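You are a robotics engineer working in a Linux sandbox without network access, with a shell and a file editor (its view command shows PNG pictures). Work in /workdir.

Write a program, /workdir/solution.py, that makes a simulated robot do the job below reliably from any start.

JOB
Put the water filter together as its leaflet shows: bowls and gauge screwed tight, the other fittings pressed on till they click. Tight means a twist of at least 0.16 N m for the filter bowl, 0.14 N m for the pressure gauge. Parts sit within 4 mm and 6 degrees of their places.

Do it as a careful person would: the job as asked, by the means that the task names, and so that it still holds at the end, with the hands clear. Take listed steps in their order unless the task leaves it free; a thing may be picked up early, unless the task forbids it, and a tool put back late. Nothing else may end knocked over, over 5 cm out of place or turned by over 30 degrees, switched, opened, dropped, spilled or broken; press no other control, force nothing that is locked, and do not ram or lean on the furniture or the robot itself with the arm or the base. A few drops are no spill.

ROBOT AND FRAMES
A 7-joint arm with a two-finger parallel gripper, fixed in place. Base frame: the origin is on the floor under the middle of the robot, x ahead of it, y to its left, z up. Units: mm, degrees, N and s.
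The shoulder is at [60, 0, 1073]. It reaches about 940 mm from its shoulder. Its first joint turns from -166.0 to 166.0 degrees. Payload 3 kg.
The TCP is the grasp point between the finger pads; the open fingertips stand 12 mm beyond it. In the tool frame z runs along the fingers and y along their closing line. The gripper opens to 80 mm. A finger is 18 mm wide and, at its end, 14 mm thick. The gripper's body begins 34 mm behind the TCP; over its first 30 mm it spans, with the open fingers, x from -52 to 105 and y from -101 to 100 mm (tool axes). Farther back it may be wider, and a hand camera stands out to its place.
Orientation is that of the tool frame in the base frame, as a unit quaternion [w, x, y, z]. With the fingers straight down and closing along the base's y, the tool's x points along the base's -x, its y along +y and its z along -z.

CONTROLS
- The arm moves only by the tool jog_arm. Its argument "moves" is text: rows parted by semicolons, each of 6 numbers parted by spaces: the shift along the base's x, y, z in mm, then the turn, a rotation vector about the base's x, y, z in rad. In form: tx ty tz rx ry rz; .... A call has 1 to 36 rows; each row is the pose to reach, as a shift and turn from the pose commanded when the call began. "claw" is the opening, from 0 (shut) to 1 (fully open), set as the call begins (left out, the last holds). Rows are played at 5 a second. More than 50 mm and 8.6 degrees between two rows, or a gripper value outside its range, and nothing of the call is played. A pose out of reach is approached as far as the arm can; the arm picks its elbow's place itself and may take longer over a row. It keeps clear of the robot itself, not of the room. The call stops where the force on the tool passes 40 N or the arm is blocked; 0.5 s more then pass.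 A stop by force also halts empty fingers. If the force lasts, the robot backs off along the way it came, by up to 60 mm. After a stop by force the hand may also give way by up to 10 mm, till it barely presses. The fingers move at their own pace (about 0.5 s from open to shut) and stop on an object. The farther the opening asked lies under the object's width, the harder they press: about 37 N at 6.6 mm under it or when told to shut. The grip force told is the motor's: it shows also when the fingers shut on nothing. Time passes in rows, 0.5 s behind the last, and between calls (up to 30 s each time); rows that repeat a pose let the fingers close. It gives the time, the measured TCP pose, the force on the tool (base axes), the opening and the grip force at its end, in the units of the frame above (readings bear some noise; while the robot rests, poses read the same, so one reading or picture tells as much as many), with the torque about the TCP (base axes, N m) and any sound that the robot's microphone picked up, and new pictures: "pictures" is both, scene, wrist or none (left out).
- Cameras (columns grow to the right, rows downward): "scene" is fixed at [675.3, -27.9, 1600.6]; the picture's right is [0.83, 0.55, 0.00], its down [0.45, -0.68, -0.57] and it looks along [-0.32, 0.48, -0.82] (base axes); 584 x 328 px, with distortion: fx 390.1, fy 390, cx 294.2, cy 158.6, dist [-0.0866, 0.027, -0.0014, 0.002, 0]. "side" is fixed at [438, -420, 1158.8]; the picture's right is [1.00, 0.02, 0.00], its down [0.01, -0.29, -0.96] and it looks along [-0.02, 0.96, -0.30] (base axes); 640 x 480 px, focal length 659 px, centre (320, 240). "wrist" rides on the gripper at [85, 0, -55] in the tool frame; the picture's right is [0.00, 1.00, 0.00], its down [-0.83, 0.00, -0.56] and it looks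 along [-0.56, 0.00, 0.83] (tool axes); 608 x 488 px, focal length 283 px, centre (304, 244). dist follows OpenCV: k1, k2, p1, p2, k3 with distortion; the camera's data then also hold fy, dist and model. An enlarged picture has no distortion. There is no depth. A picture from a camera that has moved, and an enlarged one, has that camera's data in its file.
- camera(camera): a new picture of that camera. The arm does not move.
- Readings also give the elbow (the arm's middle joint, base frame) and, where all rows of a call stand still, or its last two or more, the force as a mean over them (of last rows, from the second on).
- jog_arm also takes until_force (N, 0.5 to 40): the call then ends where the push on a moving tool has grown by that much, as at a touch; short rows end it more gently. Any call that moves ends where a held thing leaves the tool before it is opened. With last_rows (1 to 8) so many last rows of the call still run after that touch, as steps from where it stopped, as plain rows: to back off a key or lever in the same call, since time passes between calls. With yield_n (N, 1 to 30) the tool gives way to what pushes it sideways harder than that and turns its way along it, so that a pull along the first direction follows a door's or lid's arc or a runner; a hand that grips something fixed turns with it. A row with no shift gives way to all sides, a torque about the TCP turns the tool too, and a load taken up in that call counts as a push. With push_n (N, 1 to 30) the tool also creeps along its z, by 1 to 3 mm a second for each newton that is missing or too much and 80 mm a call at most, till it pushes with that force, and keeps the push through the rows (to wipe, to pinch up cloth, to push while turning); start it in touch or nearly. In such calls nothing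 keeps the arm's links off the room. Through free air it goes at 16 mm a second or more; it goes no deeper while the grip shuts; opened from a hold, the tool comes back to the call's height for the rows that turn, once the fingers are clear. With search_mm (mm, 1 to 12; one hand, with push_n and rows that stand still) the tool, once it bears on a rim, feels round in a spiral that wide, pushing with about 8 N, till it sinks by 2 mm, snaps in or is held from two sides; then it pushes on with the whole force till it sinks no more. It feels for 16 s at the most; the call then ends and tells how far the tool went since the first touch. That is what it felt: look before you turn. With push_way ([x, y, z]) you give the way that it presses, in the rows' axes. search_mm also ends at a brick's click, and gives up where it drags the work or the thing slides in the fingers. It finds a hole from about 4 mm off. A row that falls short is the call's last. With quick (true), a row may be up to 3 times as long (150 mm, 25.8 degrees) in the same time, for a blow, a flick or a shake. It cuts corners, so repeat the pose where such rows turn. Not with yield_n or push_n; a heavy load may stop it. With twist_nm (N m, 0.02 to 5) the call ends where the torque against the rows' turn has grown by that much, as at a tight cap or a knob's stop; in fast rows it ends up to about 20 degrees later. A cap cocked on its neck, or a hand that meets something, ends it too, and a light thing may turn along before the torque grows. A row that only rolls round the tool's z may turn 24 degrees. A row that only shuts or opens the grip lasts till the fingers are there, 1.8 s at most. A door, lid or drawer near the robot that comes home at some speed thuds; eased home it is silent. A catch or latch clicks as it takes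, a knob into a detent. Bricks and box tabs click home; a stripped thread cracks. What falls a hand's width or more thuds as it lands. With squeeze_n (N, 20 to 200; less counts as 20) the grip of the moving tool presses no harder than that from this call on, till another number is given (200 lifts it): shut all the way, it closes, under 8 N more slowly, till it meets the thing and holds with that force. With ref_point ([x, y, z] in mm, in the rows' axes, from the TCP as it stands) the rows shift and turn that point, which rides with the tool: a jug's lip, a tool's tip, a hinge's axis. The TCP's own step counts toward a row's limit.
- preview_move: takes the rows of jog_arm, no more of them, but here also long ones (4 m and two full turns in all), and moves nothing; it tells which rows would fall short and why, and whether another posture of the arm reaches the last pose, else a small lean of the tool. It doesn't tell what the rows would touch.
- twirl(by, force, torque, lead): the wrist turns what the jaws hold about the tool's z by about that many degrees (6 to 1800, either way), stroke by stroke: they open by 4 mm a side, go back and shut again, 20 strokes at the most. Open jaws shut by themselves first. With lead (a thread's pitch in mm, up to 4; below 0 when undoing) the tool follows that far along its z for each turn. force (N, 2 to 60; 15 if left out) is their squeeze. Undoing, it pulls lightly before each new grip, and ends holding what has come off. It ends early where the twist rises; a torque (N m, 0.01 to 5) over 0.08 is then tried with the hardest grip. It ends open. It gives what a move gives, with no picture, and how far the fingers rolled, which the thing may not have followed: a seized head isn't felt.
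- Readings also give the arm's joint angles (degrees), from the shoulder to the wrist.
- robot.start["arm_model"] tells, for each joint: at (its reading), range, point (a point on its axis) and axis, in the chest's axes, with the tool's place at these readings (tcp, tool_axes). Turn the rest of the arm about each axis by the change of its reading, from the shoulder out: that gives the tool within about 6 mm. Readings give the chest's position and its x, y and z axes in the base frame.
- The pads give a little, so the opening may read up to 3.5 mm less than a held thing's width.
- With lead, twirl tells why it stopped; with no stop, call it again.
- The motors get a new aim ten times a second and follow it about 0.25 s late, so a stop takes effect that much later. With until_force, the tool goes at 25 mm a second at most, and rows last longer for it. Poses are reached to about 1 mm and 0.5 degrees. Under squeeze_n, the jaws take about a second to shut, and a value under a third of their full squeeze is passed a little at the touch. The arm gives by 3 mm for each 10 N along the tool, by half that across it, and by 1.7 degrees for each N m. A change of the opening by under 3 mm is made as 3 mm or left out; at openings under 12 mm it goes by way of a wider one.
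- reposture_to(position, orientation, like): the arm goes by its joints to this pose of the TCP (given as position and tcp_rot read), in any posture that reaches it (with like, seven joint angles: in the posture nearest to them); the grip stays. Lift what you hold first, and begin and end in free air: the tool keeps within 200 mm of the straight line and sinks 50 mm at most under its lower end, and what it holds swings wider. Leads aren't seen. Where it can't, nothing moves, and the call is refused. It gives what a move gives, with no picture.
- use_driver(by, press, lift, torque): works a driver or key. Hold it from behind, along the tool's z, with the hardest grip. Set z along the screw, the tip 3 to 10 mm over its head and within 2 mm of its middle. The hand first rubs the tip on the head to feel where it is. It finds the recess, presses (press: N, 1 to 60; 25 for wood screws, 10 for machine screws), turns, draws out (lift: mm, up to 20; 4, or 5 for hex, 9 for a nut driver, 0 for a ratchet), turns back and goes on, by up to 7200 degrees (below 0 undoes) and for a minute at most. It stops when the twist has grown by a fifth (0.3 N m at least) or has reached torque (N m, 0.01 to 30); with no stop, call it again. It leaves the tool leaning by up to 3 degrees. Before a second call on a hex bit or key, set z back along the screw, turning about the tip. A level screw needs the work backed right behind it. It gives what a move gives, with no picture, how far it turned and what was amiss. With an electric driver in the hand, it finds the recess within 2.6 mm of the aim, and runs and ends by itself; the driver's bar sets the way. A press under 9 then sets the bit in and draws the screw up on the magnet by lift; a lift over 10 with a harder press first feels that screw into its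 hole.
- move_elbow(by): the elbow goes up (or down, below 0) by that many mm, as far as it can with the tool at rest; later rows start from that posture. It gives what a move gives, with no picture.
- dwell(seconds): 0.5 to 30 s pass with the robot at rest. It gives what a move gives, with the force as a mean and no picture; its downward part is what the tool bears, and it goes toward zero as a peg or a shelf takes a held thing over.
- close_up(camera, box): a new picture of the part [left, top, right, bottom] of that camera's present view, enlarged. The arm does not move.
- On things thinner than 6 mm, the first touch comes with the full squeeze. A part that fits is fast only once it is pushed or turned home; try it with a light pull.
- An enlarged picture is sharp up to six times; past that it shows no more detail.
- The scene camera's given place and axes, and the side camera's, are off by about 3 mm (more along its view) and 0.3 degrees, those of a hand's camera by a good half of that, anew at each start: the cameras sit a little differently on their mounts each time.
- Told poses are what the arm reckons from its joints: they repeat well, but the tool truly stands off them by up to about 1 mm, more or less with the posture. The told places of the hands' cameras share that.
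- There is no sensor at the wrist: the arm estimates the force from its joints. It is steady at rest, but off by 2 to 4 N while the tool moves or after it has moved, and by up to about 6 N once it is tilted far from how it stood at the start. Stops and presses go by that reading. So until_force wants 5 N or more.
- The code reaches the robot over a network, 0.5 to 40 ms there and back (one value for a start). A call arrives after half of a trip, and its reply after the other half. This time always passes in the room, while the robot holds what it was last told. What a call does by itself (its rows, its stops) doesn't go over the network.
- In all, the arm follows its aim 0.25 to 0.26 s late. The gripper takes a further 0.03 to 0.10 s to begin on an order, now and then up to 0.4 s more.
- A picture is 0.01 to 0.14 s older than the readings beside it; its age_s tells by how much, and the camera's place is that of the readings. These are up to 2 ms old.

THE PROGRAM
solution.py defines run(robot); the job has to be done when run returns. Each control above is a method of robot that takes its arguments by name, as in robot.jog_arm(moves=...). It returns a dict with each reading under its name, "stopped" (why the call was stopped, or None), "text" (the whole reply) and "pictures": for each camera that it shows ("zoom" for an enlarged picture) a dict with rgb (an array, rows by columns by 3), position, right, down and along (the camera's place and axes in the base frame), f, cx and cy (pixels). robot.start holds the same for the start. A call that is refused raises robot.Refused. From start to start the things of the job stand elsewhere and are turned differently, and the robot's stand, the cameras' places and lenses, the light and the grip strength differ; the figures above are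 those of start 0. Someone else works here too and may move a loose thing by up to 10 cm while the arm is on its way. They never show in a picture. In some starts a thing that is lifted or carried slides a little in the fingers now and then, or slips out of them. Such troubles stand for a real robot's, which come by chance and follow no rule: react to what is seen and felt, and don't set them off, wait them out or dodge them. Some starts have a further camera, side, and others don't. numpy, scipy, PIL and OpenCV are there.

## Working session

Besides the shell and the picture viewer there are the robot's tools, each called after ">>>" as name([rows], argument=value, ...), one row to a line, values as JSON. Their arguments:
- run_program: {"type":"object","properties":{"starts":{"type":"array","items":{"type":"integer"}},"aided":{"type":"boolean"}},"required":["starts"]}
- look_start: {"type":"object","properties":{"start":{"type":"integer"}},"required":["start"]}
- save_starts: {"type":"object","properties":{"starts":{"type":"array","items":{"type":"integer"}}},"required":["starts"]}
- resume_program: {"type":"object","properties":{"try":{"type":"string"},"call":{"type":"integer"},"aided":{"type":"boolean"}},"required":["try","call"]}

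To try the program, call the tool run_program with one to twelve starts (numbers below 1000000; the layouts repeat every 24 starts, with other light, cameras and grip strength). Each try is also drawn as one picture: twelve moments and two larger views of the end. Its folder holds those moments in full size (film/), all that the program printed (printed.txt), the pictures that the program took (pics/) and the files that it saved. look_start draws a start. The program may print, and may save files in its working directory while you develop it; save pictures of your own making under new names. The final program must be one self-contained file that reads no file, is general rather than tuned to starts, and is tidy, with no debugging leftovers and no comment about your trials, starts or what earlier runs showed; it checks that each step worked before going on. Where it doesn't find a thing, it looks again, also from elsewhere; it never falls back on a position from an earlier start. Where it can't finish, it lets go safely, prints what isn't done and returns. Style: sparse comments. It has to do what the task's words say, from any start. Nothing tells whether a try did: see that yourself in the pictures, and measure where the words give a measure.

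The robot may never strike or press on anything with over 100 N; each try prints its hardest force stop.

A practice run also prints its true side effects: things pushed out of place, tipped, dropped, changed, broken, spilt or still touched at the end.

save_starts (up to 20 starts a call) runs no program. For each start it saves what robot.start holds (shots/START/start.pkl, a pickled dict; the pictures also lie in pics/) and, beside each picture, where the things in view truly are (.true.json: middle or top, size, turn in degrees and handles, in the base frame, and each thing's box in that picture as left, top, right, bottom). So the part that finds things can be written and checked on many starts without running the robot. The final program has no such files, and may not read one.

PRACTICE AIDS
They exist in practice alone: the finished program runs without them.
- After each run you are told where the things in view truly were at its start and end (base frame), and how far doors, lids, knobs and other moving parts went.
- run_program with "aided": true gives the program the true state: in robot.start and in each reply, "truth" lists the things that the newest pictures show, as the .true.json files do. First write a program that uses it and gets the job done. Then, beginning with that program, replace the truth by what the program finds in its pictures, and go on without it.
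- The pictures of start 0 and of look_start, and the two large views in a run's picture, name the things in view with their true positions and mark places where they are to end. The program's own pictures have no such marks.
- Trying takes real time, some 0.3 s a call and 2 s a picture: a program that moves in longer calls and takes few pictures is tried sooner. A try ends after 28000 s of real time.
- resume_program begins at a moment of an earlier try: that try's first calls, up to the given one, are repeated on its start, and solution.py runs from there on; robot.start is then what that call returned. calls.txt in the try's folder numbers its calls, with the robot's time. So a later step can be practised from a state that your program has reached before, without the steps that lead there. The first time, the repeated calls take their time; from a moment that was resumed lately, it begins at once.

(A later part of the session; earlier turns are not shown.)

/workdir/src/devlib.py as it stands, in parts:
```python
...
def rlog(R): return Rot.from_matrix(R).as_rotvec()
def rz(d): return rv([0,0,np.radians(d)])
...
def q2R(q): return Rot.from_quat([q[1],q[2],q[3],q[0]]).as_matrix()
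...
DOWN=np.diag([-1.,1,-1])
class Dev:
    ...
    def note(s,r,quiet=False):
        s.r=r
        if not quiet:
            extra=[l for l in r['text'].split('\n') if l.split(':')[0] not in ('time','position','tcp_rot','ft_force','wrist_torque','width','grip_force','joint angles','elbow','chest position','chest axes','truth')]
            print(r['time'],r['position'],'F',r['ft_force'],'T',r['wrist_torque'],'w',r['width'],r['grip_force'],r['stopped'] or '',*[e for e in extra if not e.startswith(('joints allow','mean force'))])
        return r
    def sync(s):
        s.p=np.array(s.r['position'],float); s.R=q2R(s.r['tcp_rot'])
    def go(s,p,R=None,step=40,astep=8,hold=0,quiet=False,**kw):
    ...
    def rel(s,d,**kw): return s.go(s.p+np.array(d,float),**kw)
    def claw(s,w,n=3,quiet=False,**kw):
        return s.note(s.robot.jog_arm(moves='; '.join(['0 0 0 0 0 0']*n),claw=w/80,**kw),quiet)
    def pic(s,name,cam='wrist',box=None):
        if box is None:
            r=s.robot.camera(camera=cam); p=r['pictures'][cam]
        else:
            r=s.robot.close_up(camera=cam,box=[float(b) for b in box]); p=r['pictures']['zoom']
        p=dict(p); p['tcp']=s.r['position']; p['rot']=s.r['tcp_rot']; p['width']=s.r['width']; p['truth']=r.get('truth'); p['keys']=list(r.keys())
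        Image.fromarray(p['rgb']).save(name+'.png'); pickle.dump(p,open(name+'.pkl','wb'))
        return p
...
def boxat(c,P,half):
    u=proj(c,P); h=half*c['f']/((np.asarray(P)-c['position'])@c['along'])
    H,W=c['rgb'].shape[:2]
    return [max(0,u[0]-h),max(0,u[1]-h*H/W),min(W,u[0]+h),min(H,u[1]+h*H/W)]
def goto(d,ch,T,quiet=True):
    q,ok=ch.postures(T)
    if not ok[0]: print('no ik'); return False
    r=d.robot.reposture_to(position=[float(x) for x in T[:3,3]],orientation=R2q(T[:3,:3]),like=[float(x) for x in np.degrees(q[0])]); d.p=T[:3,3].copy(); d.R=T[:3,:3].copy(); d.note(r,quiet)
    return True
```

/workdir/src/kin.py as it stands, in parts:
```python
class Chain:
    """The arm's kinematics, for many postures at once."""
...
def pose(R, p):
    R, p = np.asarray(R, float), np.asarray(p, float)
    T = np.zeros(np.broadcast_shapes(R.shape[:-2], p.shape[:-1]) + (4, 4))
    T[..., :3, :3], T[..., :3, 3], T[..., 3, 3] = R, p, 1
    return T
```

View /workdir/tmp/a.png

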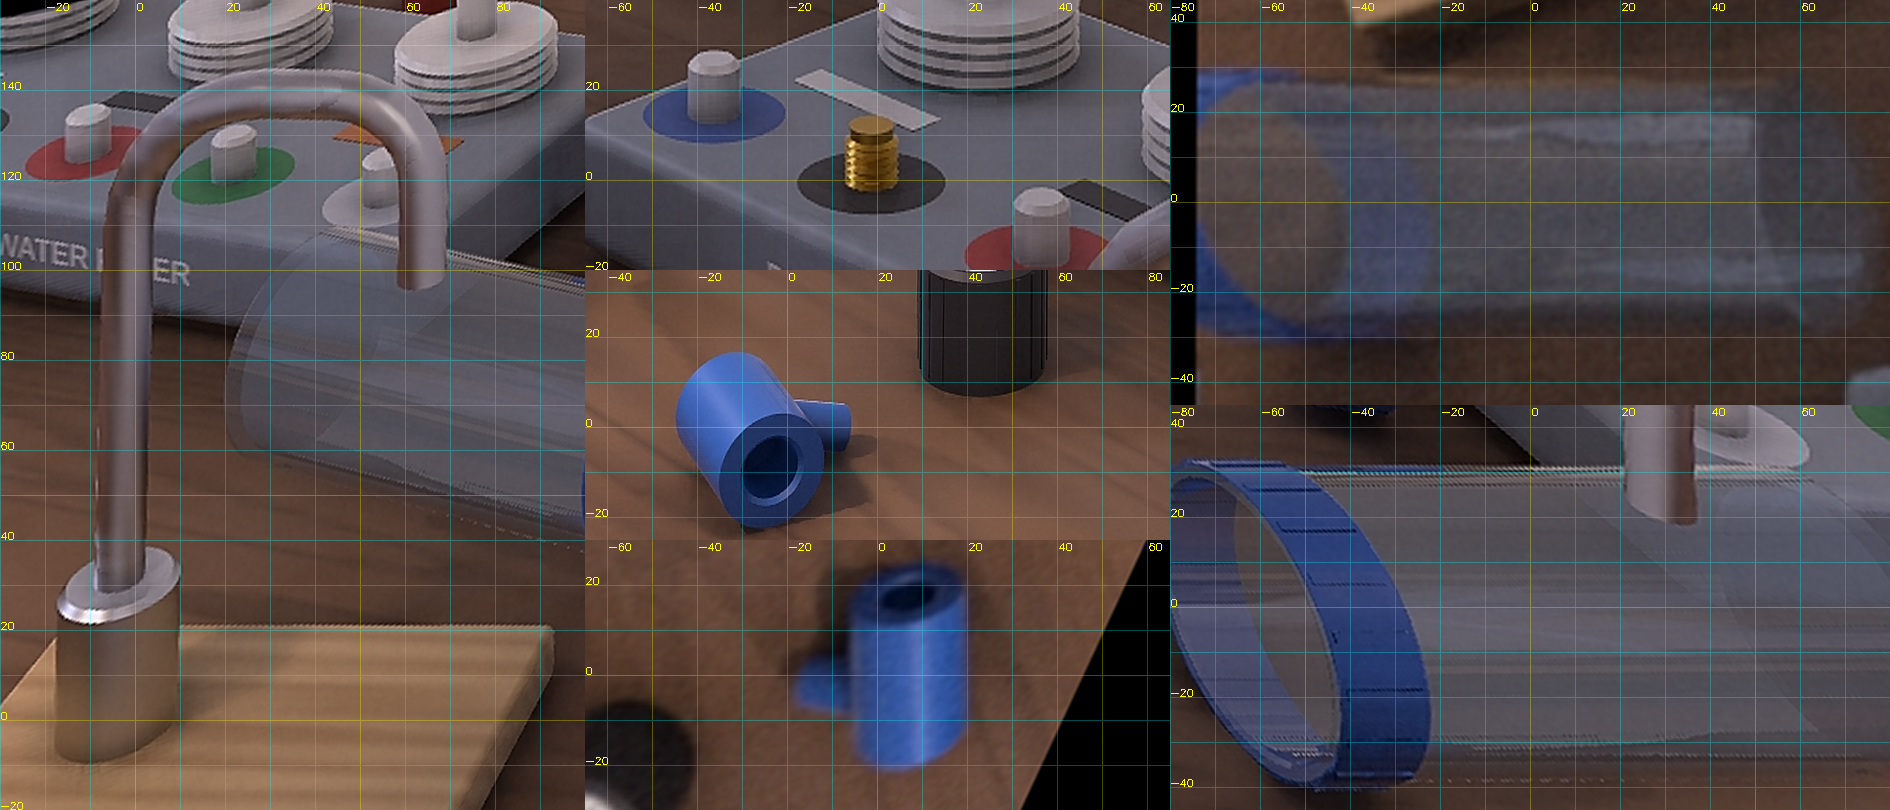

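```bash
cd /workdir; ls; cat src/devlib.py; cat src/kin.py; cat mk.sh
```

```text
an.py
col.py
geo1.py
geo2.py
m.py
mk.sh
mont.py
pics
runs
shots
solution.py
src
start0
tmp
import numpy as np, json, pickle
from scipy.spatial.transform import Rotation as Rot
from PIL import Image
np.set_printoptions(precision=2, suppress=True, linewidth=160)
def rv(v): return Rot.from_rotvec(v).as_matrix()
def rlog(R): return Rot.from_matrix(R).as_rotvec()
def rz(d): return rv([0,0,np.radians(d)])
def ry(d): return rv([0,np.radians(d),0])
def rx(d): return rv([np.radians(d),0,0])
def q2R(q): return Rot.from_quat([q[1],q[2],q[3],q[0]]).as_matrix()
def R2q(R):
    q=Rot.from_matrix(R).as_quat(); return [float(q[3]),float(q[0]),float(q[1]),float(q[2])]
DOWN=np.diag([-1.,1,-1])
class Dev:
    def __init__(s,robot):
        s.robot=robot; s.r=robot.start; s.p=np.array(s.r['position'],float); s.R=q2R(s.r['tcp_rot']); s.n=0; s.log=[]
    def note(s,r,quiet=False):
        s.r=r
        if not quiet:
            extra=[l for l in r['text'].split('\n') if l.split(':')[0] not in ('time','position','tcp_rot','ft_force','wrist_torque','width','grip_force','joint angles','elbow','chest position','chest axes','truth')]
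            print(r['time'],r['position'],'F',r['ft_force'],'T',r['wrist_torque'],'w',r['width'],r['grip_force'],r['stopped'] or '',*[e for e in extra if not e.startswith(('joints allow','mean force'))])
        return r
    def sync(s):
        s.p=np.array(s.r['position'],float); s.R=q2R(s.r['tcp_rot'])
    def go(s,p,R=None,step=40,astep=8,hold=0,quiet=False,**kw):
        p=np.array(p,float); R=s.R if R is None else R
        while True:
            d=p-s.p; w=rlog(R@s.R.T)
            n=max(1,int(np.ceil(max(np.linalg.norm(d)/step,np.degrees(np.linalg.norm(w))/astep))))
            m=min(n,36-hold)
            rows=[np.r_[d,w]*(i+1)/n for i in range(m)]
            if m==n: rows+=[rows[-1]]*hold
            r=s.robot.jog_arm(moves='; '.join(' '.join(f'{x:.5f}' for x in row) for row in rows),**kw)
            s.p=s.p+d*m/n; s.R=rv(w*m/n)@s.R
            s.note(r,quiet)
            if r['stopped'] or 'push_n' in kw:
                s.sync(); return r
            if m==n: return r
    def rel(s,d,**kw): return s.go(s.p+np.array(d,float),**kw)
    def claw(s,w,n=3,quiet=False,**kw):
        return s.note(s.robot.jog_arm(moves='; '.join(['0 0 0 0 0 0']*n),claw=w/80,**kw),quiet)
    def pic(s,name,cam='wrist',box=None):
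        if box is None:
            r=s.robot.camera(camera=cam); p=r['pictures'][cam]
        else:
            r=s.robot.close_up(camera=cam,box=[float(b) for b in box]); p=r['pictures']['zoom']
        p=dict(p); p['tcp']=s.r['position']; p['rot']=s.r['tcp_rot']; p['width']=s.r['width']; p['truth']=r.get('truth'); p['keys']=list(r.keys())
        Image.fromarray(p['rgb']).save(name+'.png'); pickle.dump(p,open(name+'.pkl','wb'))
        return p
    def truth(s,name):
        t=s.robot.start['truth']
        t=t['things'] if isinstance(t,dict) else t
        return [x for x in t if x['name']==name]
def proj(c,P):
    d=np.asarray(P,float)-c['position']
    return np.stack([c['cx']+c['f']*(d@c['right'])/(d@c['along']),c['cy']+c['f']*(d@c['down'])/(d@c['along'])],-1)
def boxat(c,P,half):
    u=proj(c,P); h=half*c['f']/((np.asarray(P)-c['position'])@c['along'])
    H,W=c['rgb'].shape[:2]
    return [max(0,u[0]-h),max(0,u[1]-h*H/W),min(W,u[0]+h),min(H,u[1]+h*H/W)]
def goto(d,ch,T,quiet=True):
    q,ok=ch.postures(T)
    if not ok[0]: print('no ik'); return False
    r=d.robot.reposture_to(position=[float(x) for x in T[:3,3]],orientation=R2q(T[:3,:3]),like=[float(x) for x in np.degrees(q[0])]); d.p=T[:3,3].copy(); d.R=T[:3,:3].copy(); d.note(r,quiet)
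    return True
class Chain:
    """The arm's kinematics, for many postures at once."""

    def __init__(self, start):
        model = start["arm_model"]
        self.at = np.radians(model["at"])
        self.limits = np.radians(model["range"])
        self.axes = np.array(model["axis"], float)
        self.axes /= np.linalg.norm(self.axes, axis=1, keepdims=True)
        chest = np.array(start["chest position"], float)
        self.points = np.array(model["point"], float) + chest
        self.tool = pose(q2R(start["tcp_rot"]), start["position"])
        self.shoulder = self.points[1]

    def forward(self, q):
        """Tool poses, and the joints' points and axes."""
        q = np.atleast_2d(q)
        R, t = np.tile(np.eye(3), (len(q), 1, 1)), np.zeros((len(q), 3))
        points, axes = [], []
        for j in range(7):
            p = R @ self.points[j] + t
            points.append(p)
            axes.append(R @ self.axes[j])
            R = R @ rv(np.outer(q[:, j] - self.at[j], self.axes[j]))
            t = p - R @ self.points[j]
        return pose(R, t) @ self.tool, np.stack(points, 1), np.stack(axes, 1)

    def solve(self, T, q, steps=25, centre=0.0):
        """Postures near q for the tool poses T, and which of them get there."""
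        T = np.reshape(T, (-1, 4, 4))
        q = np.array(np.broadcast_to(q, (len(T), 7)), float)
        low, high = self.limits.T + np.radians([[4], [-4]])
        low[3] = np.radians(40)
        for step in range(steps + 1):
            now, points, axes = self.forward(q)
            miss = np.hstack([(T[:, :3, 3] - now[:, :3, 3]) / 300,
                              rlog(T[:, :3, :3] @ now[:, :3, :3].transpose(0, 2, 1))])
            if step == steps:
                break
            J = np.concatenate([np.cross(axes, now[:, None, :3, 3] - points) / 300, axes], 2)
            pull = np.zeros_like(q)
            if centre and step < steps - 5:
                pull = -centre * ((2 * q - low - high) / (high - low)) ** 9
                pull[:, 2] -= centre * q[:, 2]
            rest = miss - np.einsum("nji,nj->ni", J, pull)
            move = pull + (J @ np.linalg.solve(J.transpose(0, 2, 1) @ J + 1e-3 * np.eye(6), rest[..., None]))[..., 0]
            move *= np.minimum(1, 0.5 / (np.abs(move).max(1, keepdims=True) + 1e-9))
            q = np.clip(q + move, low, high)
        return q, np.linalg.norm(miss, axis=1) < 0.004

    def postures(self, T):
        """Elbow-up postures for the tool poses T, and which of them get there."""
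        T = np.reshape(T, (-1, 4, 4))
        wrist = T[:, :3, 3] - 207 * T[:, :3, 2] - self.shoulder
        q = np.tile(np.radians([0, 20, 0, 110, 0, 50, 0]), (len(T), 1))
        q[:, 0] = np.arctan2(wrist[:, 1], wrist[:, 0])
        now = self.forward(q)[0]
        turn = Rot.from_matrix(now[:, :3, :3].transpose(0, 2, 1) @ T[:, :3, :3]).as_quat()
        middle = self.limits[6].mean()
        q[:, 6] = (2 * np.arctan2(turn[:, 2], turn[:, 3]) - middle + np.pi) % (2 * np.pi) - np.pi + middle
        return self.solve(T, q, 30, 0.5)


def pose(R, p):
    R, p = np.asarray(R, float), np.asarray(p, float)
    T = np.zeros(np.broadcast_shapes(R.shape[:-2], p.shape[:-1]) + (4, 4))
    T[..., :3, :3], T[..., :3, 3], T[..., 3, 3] = R, p, 1
    return T
#!/bin/bash
cat /workdir/src/devlib.py /workdir/src/kin.py "$1" > /workdir/solution.py
```

```bash
cd /workdir; cat src/e5.py; cat an.py; cat mont.py; python3 - <<'E'
import json
for s in (3,):
    t=json.load(open(f'shots/{s}/pics/000_scene.true.json')) if __import__('os').path.exists(f'shots/{s}/pics/000_scene.true.json') else None
    print(t if t is None else str(t)[:3000])
E
ls shots/3 shots/3/pics
```

```text
B=np.array([494.65,501.2,762]); Rb=rz(-45.04)
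def pick(d,ch,T,w,up=120):
    T0=T.copy(); T0[2,3]+=up+60
    goto(d,ch,T0); d.claw(w,quiet=True)
    d.go(T[:3,3]+[0,0,20],T[:3,:3],quiet=True); d.go(T[:3,3],step=8,hold=1,quiet=True)
    d.claw(0,n=5); d.rel([0,0,up+60],hold=2)
def run(robot):
    d=Dev(robot); ch=Chain(robot.start); side=robot.start['pictures']['side']
    R=rz(45)@DOWN
    for k,(p,x) in enumerate([([317,581],-85),([585,605],0),([647,545],85)]):
        print('seal',k)
        Rg=R if k==0 else rz(45)@ry(-25)@DOWN
        pick(d,ch,pose(Rg,[*p,743.5 if k==0 else 745.5]),50)
        d.pic(f'seal{k}',box=[204,270,404,430])
        t=B+Rb@[x,26,0]
        goto(d,ch,pose(Rg,t+[0,0,170]))
        d.go(t+[0,0,67],Rg,hold=2)
        d.pic(f'seal{k}h')
        d.go(t+[0,0,20],step=4,until_force=6)
        d.pic(f'seal{k}s','side',boxat(side,t+[0,0,30],70))
        d.rel([0,0,0],hold=9,push_n=12,push_way=[0,0,-1])
        d.rel([0,0,0],hold=9,push_n=30,push_way=[0,0,-1])
        d.pic(f'seal{k}t','side',boxat(side,t+[0,0,30],70))
        d.claw(45); d.rel([0,0,150],quiet=True)
    for k,(p,x) in enumerate([([394,775],-85),([296,528],0),([221,416],85)]):
        print('cart',k)
        Rg=R if k else rz(45)@ry(-25)@DOWN
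        pick(d,ch,pose(Rg,[*p,815]),60)
        d.pic(f'cart{k}')
        t=B+Rb@[x,26,0]
        goto(d,ch,pose(Rg,t+[0,0,240]))
        d.go(t+[0,0,140],Rg,hold=2)
        d.pic(f'cart{k}h')
        d.go(t+[0,0,100],step=4,until_force=6)
        d.pic(f'cart{k}s','side',boxat(side,t+[0,0,50],90))
        d.rel([0,0,0],hold=9,push_n=12,push_way=[0,0,-1])
        d.rel([0,0,0],hold=9,push_n=30,push_way=[0,0,-1])
        d.pic(f'cart{k}t','side',boxat(side,t+[0,0,50],90))
        d.claw(55); d.rel([0,0,120],quiet=True)
exec(open('/workdir/src/devlib.py').read())
import cv2
def L(f): return pickle.load(open(f,'rb'))
def rect(c,O,ex,ey,xr,yr,s=4,grid=10):
    xs=np.arange(xr[0],xr[1],1/s); ys=np.arange(yr[1],yr[0],-1/s)
    X,Y=np.meshgrid(xs,ys)
    P=np.array(O,float)+X[...,None]*np.array(ex)+Y[...,None]*np.array(ey)
    u=proj(c,P).astype(np.float32)-0.5
    im=cv2.remap(c['rgb'],u[...,0],u[...,1],cv2.INTER_CUBIC)
    if grid:
        o=im.copy()
        for x in range(int(np.ceil(xr[0]/grid))*grid,int(xr[1]),grid):
            cv2.line(o,(int((x-xr[0])*s),0),(int((x-xr[0])*s),im.shape[0]),(255,255,0) if x%(5*grid)==0 else (0,255,255),1)
        for y in range(int(np.ceil(yr[0]/grid))*grid,int(yr[1]),grid):
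            cv2.line(o,(0,int((yr[1]-y)*s)),(im.shape[1],int((yr[1]-y)*s)),(255,255,0) if y%(5*grid)==0 else (0,255,255),1)
        im=cv2.addWeighted(im,.7,o,.3,0)
        for x in range(int(np.ceil(xr[0]/grid/2))*grid*2,int(xr[1]),grid*2): cv2.putText(im,str(x),(int((x-xr[0])*s)+1,10),0,.35,(255,255,0))
        for y in range(int(np.ceil(yr[0]/grid/2))*grid*2,int(yr[1]),grid*2): cv2.putText(im,str(y),(0,int((yr[1]-y)*s)-1),0,.35,(255,255,0))
    return im
def save(n,im): Image.fromarray(im).save('/workdir/tmp/'+n+'.png')
def tri(cs,us):
    A=np.zeros((3,3));b=np.zeros(3)
    for c,u in zip(cs,us):
        d=c['along']+c['right']*(u[0]-c['cx'])/c['f']+c['down']*(u[1]-c['cy'])/c['f']; d/=np.linalg.norm(d)
        M=np.eye(3)-np.outer(d,d); A+=M; b+=M@c['position']
    return np.linalg.solve(A,b)
import sys
from PIL import Image
out,cols=sys.argv[1],int(sys.argv[2])
fs=sys.argv[3:]
sc=1.0
if fs[0].startswith('s='): sc=float(fs[0][2:]); fs=fs[1:]
ims=[Image.open(f).convert('RGB') for f in fs]
ims=[i.resize((int(i.width*sc),int(i.height*sc)),Image.LANCZOS) if sc!=1 else i for i in ims]
w=max(i.width for i in ims); h=max(i.height for i in ims)
M=Image.new('RGB',(w*cols,h*((len(ims)+cols-1)//cols)))
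for k,i in enumerate(ims): M.paste(i,((k%cols)*w,(k//cols)*h))
M.save('/workdir/tmp/'+out+'.png')
{'time_s': 0.0, 'things': [{'name': 'filter base', 'centre': [467.0, 597.0, 770.0], 'size': [254.0, 134.0, 80.0], 'yaw': -48.0, 'tilt': 0, 'foot_top_z': [730.0, 810.0], 'box': [290, 119, 383, 206]}, {'name': 'cartridge seal', 'centre': [353.0, 790.0, 736.0], 'size': [31.0, 29.0, 12.0], 'yaw': 53.0, 'tilt': 0, 'foot_top_z': [730.0, 742.0], 'box': [297, 103, 307, 113]}, {'name': 'sediment cartridge', 'centre': [328.0, 544.0, 777.0], 'size': [39.0, 39.0, 95.0], 'yaw': -52.0, 'tilt': 0, 'foot_top_z': [730.0, 825.0], 'box': [275, 148, 291, 178]}, {'name': 'cartridge seal', 'centre': [298.0, 668.0, 736.0], 'size': [31.0, 29.0, 12.0], 'yaw': -164.0, 'tilt': 0, 'foot_top_z': [730.0, 742.0], 'box': [274, 132, 284, 142]}, {'name': 'carbon cartridge', 'centre': [511.0, 767.0, 777.0], 'size': [39.0, 39.0, 95.0], 'yaw': -124.0, 'tilt': 0, 'foot_top_z': [730.0, 825.0], 'box': [345, 93, 362, 124]}, {'name': 'cartridge seal', 'centre': [291.0, 484.0, 736.0], 'size': [31.0, 29.0, 12.0], 'yaw': 152.0, 'tilt': 0, 'foot_top_z': [730.0, 742.0], 'box': [261, 184, 273, 195]}, {'name': 'ceramic cartridge', 'centre': [239.0, 706.0, 777.0], 'size': [39.0, 39.0, 95.0], 'yaw': -136.0, 'tilt': 0, 'foot_top_z': [730.0, 825.0], 'box': [253, 100, 268, 131]}, {'name': 'filter bowl', 'centre': [699.0, 540.0, 758.0], 'size': [57.0, 57.0, 132.0], 'yaw': 121.0, 'tilt': 90, 'foot_top_z': [730.0, 787.0], 'box': [397, 158, 443, 209]}, {'name': 'filter bowl', 'centre': [666.0, 398.0, 758.0], 'size': [57.0, 57.0, 132.0], 'yaw': -64.0, 'tilt': 90, 'foot_top_z': [730.0, 787.0], 'box': [387, 201, 434, 259]}, {'name': 'filter bowl', 'centre': [604.0, 323.0, 796.0], 'size': [57.0, 57.0, 132.0], 'yaw': 38.0, 'tilt': 0, 'foot_top_z':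 [730.0, 862.0], 'box': [371, 227, 408, 272]}, {'name': 'inlet elbow', 'centre': [251.0, 598.0, 740.0], 'size': [38.0, 24.0, 32.0], 'yaw': -63.0, 'tilt': 91, 'foot_top_z': [723.0, 758.0], 'box': [253, 149, 266, 159]}, {'name': 'pressure gauge', 'centre': [165.0, 592.0, 744.0], 'size': [31.0, 30.0, 28.0], 'yaw': 99.0, 'tilt': 0, 'foot_top_z': [730.0, 758.0], 'box': [224, 144, 235, 159]}, {'name': 'drain cap', 'centre': [538.0, 418.0, 740.0], 'size': [23.0, 22.0, 20.0], 'yaw': 50.0, 'tilt': 0, 'foot_top_z': [730.0, 750.0], 'box': [353, 215, 362, 225]}, {'name': 'tap knob', 'centre': [354.0, 443.0, 742.0], 'size': [31.0, 30.0, 24.0], 'yaw': -99.0, 'tilt': 0, 'foot_top_z': [730.0, 754.0], 'box': [282, 197, 294, 211]}, {'name': 'filter spout', 'centre': [475.0, 310.0, 815.0], 'size': [83.0, 24.0, 146.0], 'yaw': -59.0, 'tilt': 1, 'foot_top_z': [741.0, 889.0], 'box': [320, 225, 346, 258]}, {'name': 'jar lid', 'centre': [173.0, 754.0, 738.0], 'size': [55.0, 55.0, 16.0], 'yaw': 45.0, 'tilt': 0, 'foot_top_z': [730.0, 746.0], 'box': [234, 103, 252, 119]}]}
shots/3:
pics
start.pkl

shots/3/pics:
000_scene.json
000_scene.png
000_scene.true.json
000_side.json
000_side.png
000_side.true.json
000_wrist.json
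000_wrist.png
000_wrist.true.json
```

```bash
cd /workdir; python3 mont.py v 2 shots/3/pics/000_scene.png shots/3/pics/000_wrist.png runs/010_start27/s1.png runs/010_start27/s0.png; ls runs/010_start27 runs; python3 - <<'E'
import pickle
for n in ('s0','s1','s2'):
    p=pickle.load(open(f'/workdir/runs/010_start27/{n}.pkl','rb'))
    print(n,[ (t['name'],t['centre'],t['yaw'],t['tilt']) for t in p['truth'] if 'bowl' in t['name'] or 'base' in t['name'] or 'holder' in t['name']])
E
```

```text
runs:
003_start0
004_start1
005_start0
006_start0
007_start0
007_start2
008_start0
008_start14
008_start17
009_start0
010_start24
010_start25
010_start26
010_start27
010_start28
010_start29
010_start30
010_start31
010_start32
010_start33
010_start34
010_start35

runs/010_start27:
calls.txt
f24.pkl
f24.png
f80.pkl
f80.png
film
film.png
pics
printed.txt
s0.pkl
s0.png
s1.pkl
s1.png
s2.pkl
s2.png
solution.py
s0 [('filter base', [467.0, 596.0, 770.0], -48.0, 0), ('filter bowl', [699.0, 540.0, 758.0], 121.0, 90), ('filter bowl', [666.0, 398.0, 758.0], -64.0, 90), ('filter bowl', [604.0, 323.0, 796.0], 38.0, 0)]
s1 [('filter base', [467.0, 596.0, 770.0], -48.0, 0), ('filter bowl', [699.0, 540.0, 758.0], 121.0, 90), ('filter bowl', [666.0, 398.0, 758.0], -64.0, 90), ('filter bowl', [604.0, 323.0, 796.0], 38.0, 0), ('spout holder', [473.0, 313.0, 743.0], -59.0, 0)]
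s2 [('filter base', [467.0, 596.0, 770.0], -48.0, 0), ('filter bowl', [699.0, 540.0, 758.0], 121.0, 90), ('filter bowl', [666.0, 398.0, 758.0], -64.0, 90), ('filter bowl', [604.0, 323.0, 796.0], 38.0, 0), ('spout holder', [473.0, 313.0, 743.0], -59.0, 0)]
```

View /workdir/tmp/v.png

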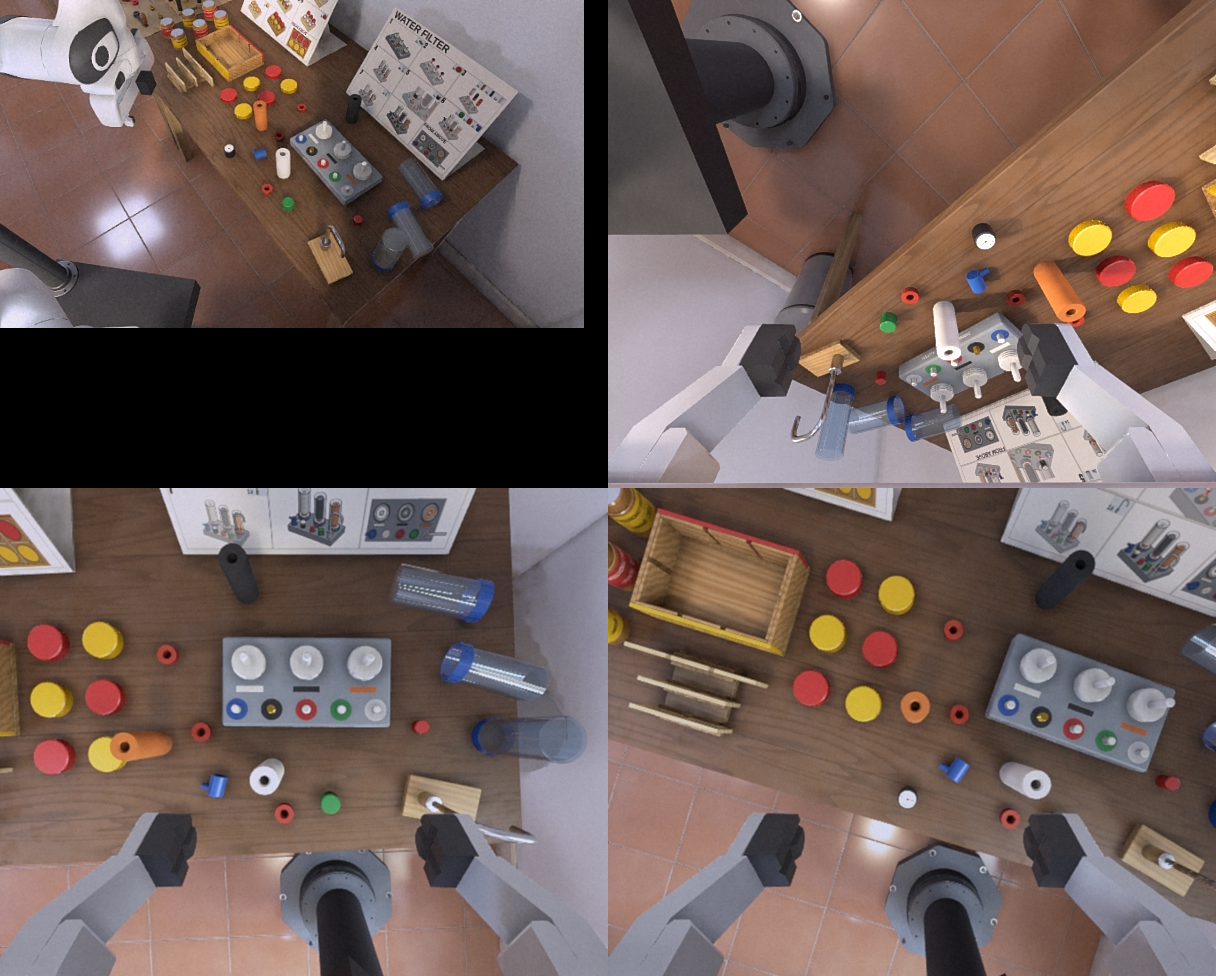

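```bash
cd /workdir; cat > src/e6.py <<'E'
B=np.array([467,596.4,762]); Rb=rz(-48)
def pick(d,ch,T,w,up=120):
    T0=T.copy(); T0[2,3]+=up
    goto(d,ch,T0); d.claw(w,quiet=True)
    d.go(T[:3,3]+[0,0,20],T[:3,:3],quiet=True); d.go(T[:3,3],step=8,hold=1,quiet=True)
    d.claw(0,n=5); d.rel([0,0,up],hold=2)
def run(robot):
    d=Dev(robot); ch=Chain(robot.start); side=robot.start['pictures'].get('side')
    R=rz(42)@DOWN
    pick(d,ch,pose(R,[604,323,842]),80,160)
    d.pic('held')
    t=B+Rb@[0,26,0]
    goto(d,ch,pose(R,t+[0,0,230]))
    d.go(t+[0,0,140],R,hold=2)
    d.pic('h')
    d.go(t+[0,0,100],step=4,until_force=6)
    d.pic('s','side',boxat(side,t+[0,0,30],70))
    d.rel([0,0,0],hold=5,push_n=8,push_way=[0,0,-1])
    for k in range(3):
        r=robot.twirl(by=360,force=15,torque=0.2,lead=3); print(r['text']); d.note(r,True); d.sync()
        d.pic(f't{k}','side',boxat(side,t+[0,0,30],70))
    d.rel([0,0,120],quiet=True)
    d.pic('end')
E
./mk.sh src/e6.py
```

```text
(no output)
```

>>> run_program(starts=[27], aided=true)

```text
start 27: the program ran to its end; ended at 94 s after 21 calls; force stops 0; side effects: none; picture: runs/011_start27/film.png
truly, at the start (base frame, mm): filter base middle [467.0, 596.0, 770.0], turned -48.0 degrees; cartridge seal middle [353.0, 790.0, 736.0], turned 53.0 degrees; sediment cartridge middle [328.0, 544.0, 777.0], turned -52.0 degrees; cartridge seal middle [298.0, 668.0, 736.0], turned -164.0 degrees; carbon cartridge middle [511.0, 766.0, 777.0], turned -124.0 degrees; cartridge seal middle [292.0, 484.0, 736.0], turned 152.0 degrees; ceramic cartridge middle [239.0, 706.0, 777.0], turned -136.0 degrees; filter bowl middle [699.0, 540.0, 758.0], turned 121.0 degrees; filter bowl middle [666.0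, 398.0, 758.0], turned -64.0 degrees; filter bowl middle [604.0, 323.0, 796.0], turned 38.0 degrees; inlet elbow middle [251.0, 598.0, 740.0], turned -63.0 degrees; pressure gauge middle [165.0, 592.0, 744.0], turned 99.0 degrees; drain cap middle [538.0, 418.0, 740.0], turned 50.0 degrees; tap knob middle [354.0, 443.0, 742.0], turned -99.0 degrees; filter spout middle [475.0, 310.0, 815.0], turned -59.0 degrees; spout holder middle [473.0, 313.0, 743.0], turned -59.0 degrees
truly, at the end (base frame, mm): filter base middle [467.0, 596.0, 770.0], turned -48.0 degrees; cartridge seal middle [353.0, 790.0, 736.0], turned 53.0 degrees; sediment cartridge middle [328.0, 544.0, 777.0], turned -52.0 degrees; cartridge seal middle [298.0, 668.0, 736.0], turned -164.0 degrees; carbon cartridge middle [511.0, 766.0, 777.0], turned -124.0 degrees; cartridge seal middle [292.0, 484.0, 736.0], turned 152.0 degrees; ceramic cartridge middle [239.0, 706.0, 777.0], turned -136.0 degrees; filter bowl middle [699.0, 540.0, 758.0], turned 121.0 degrees; filter bowl middle [666.0, 398.0, 758.0], turned -64.0 degrees; filter bowl middle [486.0, 614.0, 828.0], turned 45.0 degrees; inlet elbow middle [251.0, 598.0, 740.0], turned -63.0 degrees; pressure gauge middle [165.0, 592.0, 744.0], turned 99.0 degrees; drain cap middle [538.0, 418.0, 740.0], turned 50.0 degrees; tap knob middle [354.0, 443.0, 742.0], turned -99.0 degrees; filter spout middle [475.0, 310.0, 815.0], turned -59.0 degrees; water filter leaflet middle [701.0, 790.0, 863.0], turned -48.0 degrees
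7.3 [604.1, 322.9, 841.9] F [1.5, 1.3, 0.0] T [-0.22, 0.16, 0.14] w 56.4 41.0 
9.0 [604.2, 322.8, 1002.4] F [-1.3, 1.5, -1.5] T [-0.01, -0.16, -0.02] w 56.4 41.0 
14.0 [486.6, 613.2, 902.2] F [-1.7, 1.5, -1.5] T [-0.23, -0.32, 0.08] w 56.4 40.5 
16.1 [486.2, 613.9, 882.2] F [-1.8, 0.7, -0.7] T [-0.09, -0.15, 0.13] w 56.4 40.8 stopped in row 7: the force on the tool changed by as much as was asked; the commanded pose now lies on the row's line, as far along as the tool got stopped in row 7: the force on the tool changed by as much as was asked; the commanded pose now lies on the row's line, as far along as the tool got
18.1 [486.2, 614.0, 882.2] F [-3.9, -2.1, 7.5] T [-0.2, -0.09, 0.15] w 56.4 40.5 
time: 45.7
position: [486.1, 613.8, 879.3]
tcp_rot: [-0.001, -0.357, 0.934, 0.002]
ft_force: [-0.5, 1.7, -0.7]
mean force: [-0.56, 1.64, -1.06]
wrist_torque: [-0.04, -0.21, -0.07]
width: 71.3
grip_force: 0.0
joint angles: [50.2, 48.4, 7.0, 74.1, -5.8, 57.7, 16.2]
elbow: [237.9, 230.0, 1221.1]
chest position: [0.1, 0.1, 1073.1]
chest axes: [[1.0, 0.0, 0.0], [0.0, 1.0, 0.0], [0.0, 0.0, 1.0]]
fingers rolled: 360.0
strokes: 4
time: 81.3
position: [486.1, 613.6, 875.5]
tcp_rot: [0.005, 0.831, -0.556, -0.008]
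ft_force: [1.9, 2.0, -0.5]
mean force: [1.84, 2.12, -0.46]
wrist_torque: [-0.21, 0.25, 0.03]
width: 71.5
grip_force: 0.0
joint angles: [40.1, 51.3, 21.8, 72.7, -18.5, 60.1, -48.7]
elbow: [266.0, 212.9, 1211.1]
chest position: [0.1, 0.1, 1073.1]
chest axes: [[1.0, 0.0, 0.0], [0.0, 1.0, 0.0], [0.0, 0.0, 1.0]]
fingers rolled: 323.0
strokes: 5
stopped: the twist at the wrist rose to the torque asked for
time: 92.8
position: [486.0, 613.7, 875.6]
tcp_rot: [0.005, 0.829, -0.559, -0.008]
ft_force: [0.7, 1.7, -1.1]
mean force: [0.61, 1.76, -1.13]
wrist_torque: [-0.21, 0.16, 0.08]
width: 71.5
grip_force: 0.1
joint angles: [40.1, 51.3, 21.7, 72.8, -18.4, 60.0, -48.3]
elbow: [266.0, 212.9, 1211.1]
chest position: [0.1, 0.1, 1073.1]
chest axes: [[1.0, 0.0, 0.0], [0.0, 1.0, 0.0], [0.0, 0.0, 1.0]]
fingers rolled: 0.0
strokes: 2
stopped: the twist at the wrist rose to the torque asked for
```

```bash
cd /workdir; r=runs/011_start27; python3 mont.py v 3 s=0.7 $r/held.png $r/h.png $r/s.png $r/t0.png $r/t1.png $r/end.png; cat $r/calls.txt | cut -c1-150
```

```text
1 1.8 s reposture_to
2 2.9 s jog_arm
3 4.2 s jog_arm
4 5.6 s jog_arm
5 7.3 s jog_arm
6 9.0 s jog_arm
7 9.1 s camera
8 11.8 s reposture_to
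9 14.0 s jog_arm
10 14.1 s camera
11 16.1 s jog_arm
12 16.2 s close_up
13 18.1 s jog_arm
14 45.7 s twirl
15 45.8 s close_up
16 81.3 s twirl
17 81.4 s close_up
18 92.8 s twirl
19 92.9 s close_up
20 94.2 s jog_arm
21 94.2 s camera
```

View /workdir/tmp/v.png

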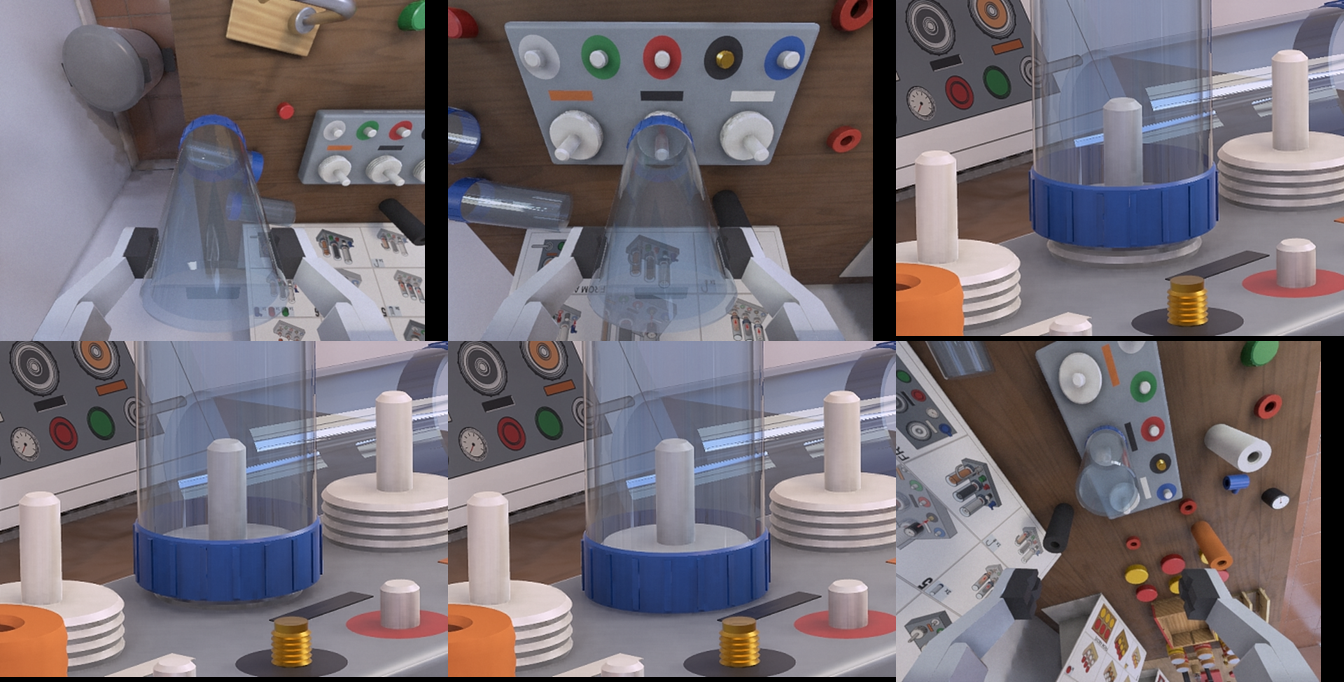

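```bash
cd /workdir; cat > src/e7.py <<'E'
B=np.array([467,596.4,762]); Rb=rz(-48)
def run(robot):
    d=Dev(robot)
    d.claw(0,n=6)
    R0=d.R.copy(); p=d.p.copy()
    for a in [0,2,4,6,8,10,12,14,16,20,24,28,32,36,40,50,60,70,80]:
        print(a,end=' ')
        r=d.go(p,rz(-a)@R0,hold=2,quiet=True)
        print(np.round(np.degrees(rlog(q2R(r['tcp_rot'])@R0.T)),1),r['wrist_torque'],r['ft_force'],[l for l in r['text'].split('\n') if 'sound' in l or 'hear' in l])
    print(r.keys())
    d.claw(80); d.rel([0,0,120],quiet=True)
    d.pic('end')
E
./mk.sh src/e7.py
```

```text
(no output)
```

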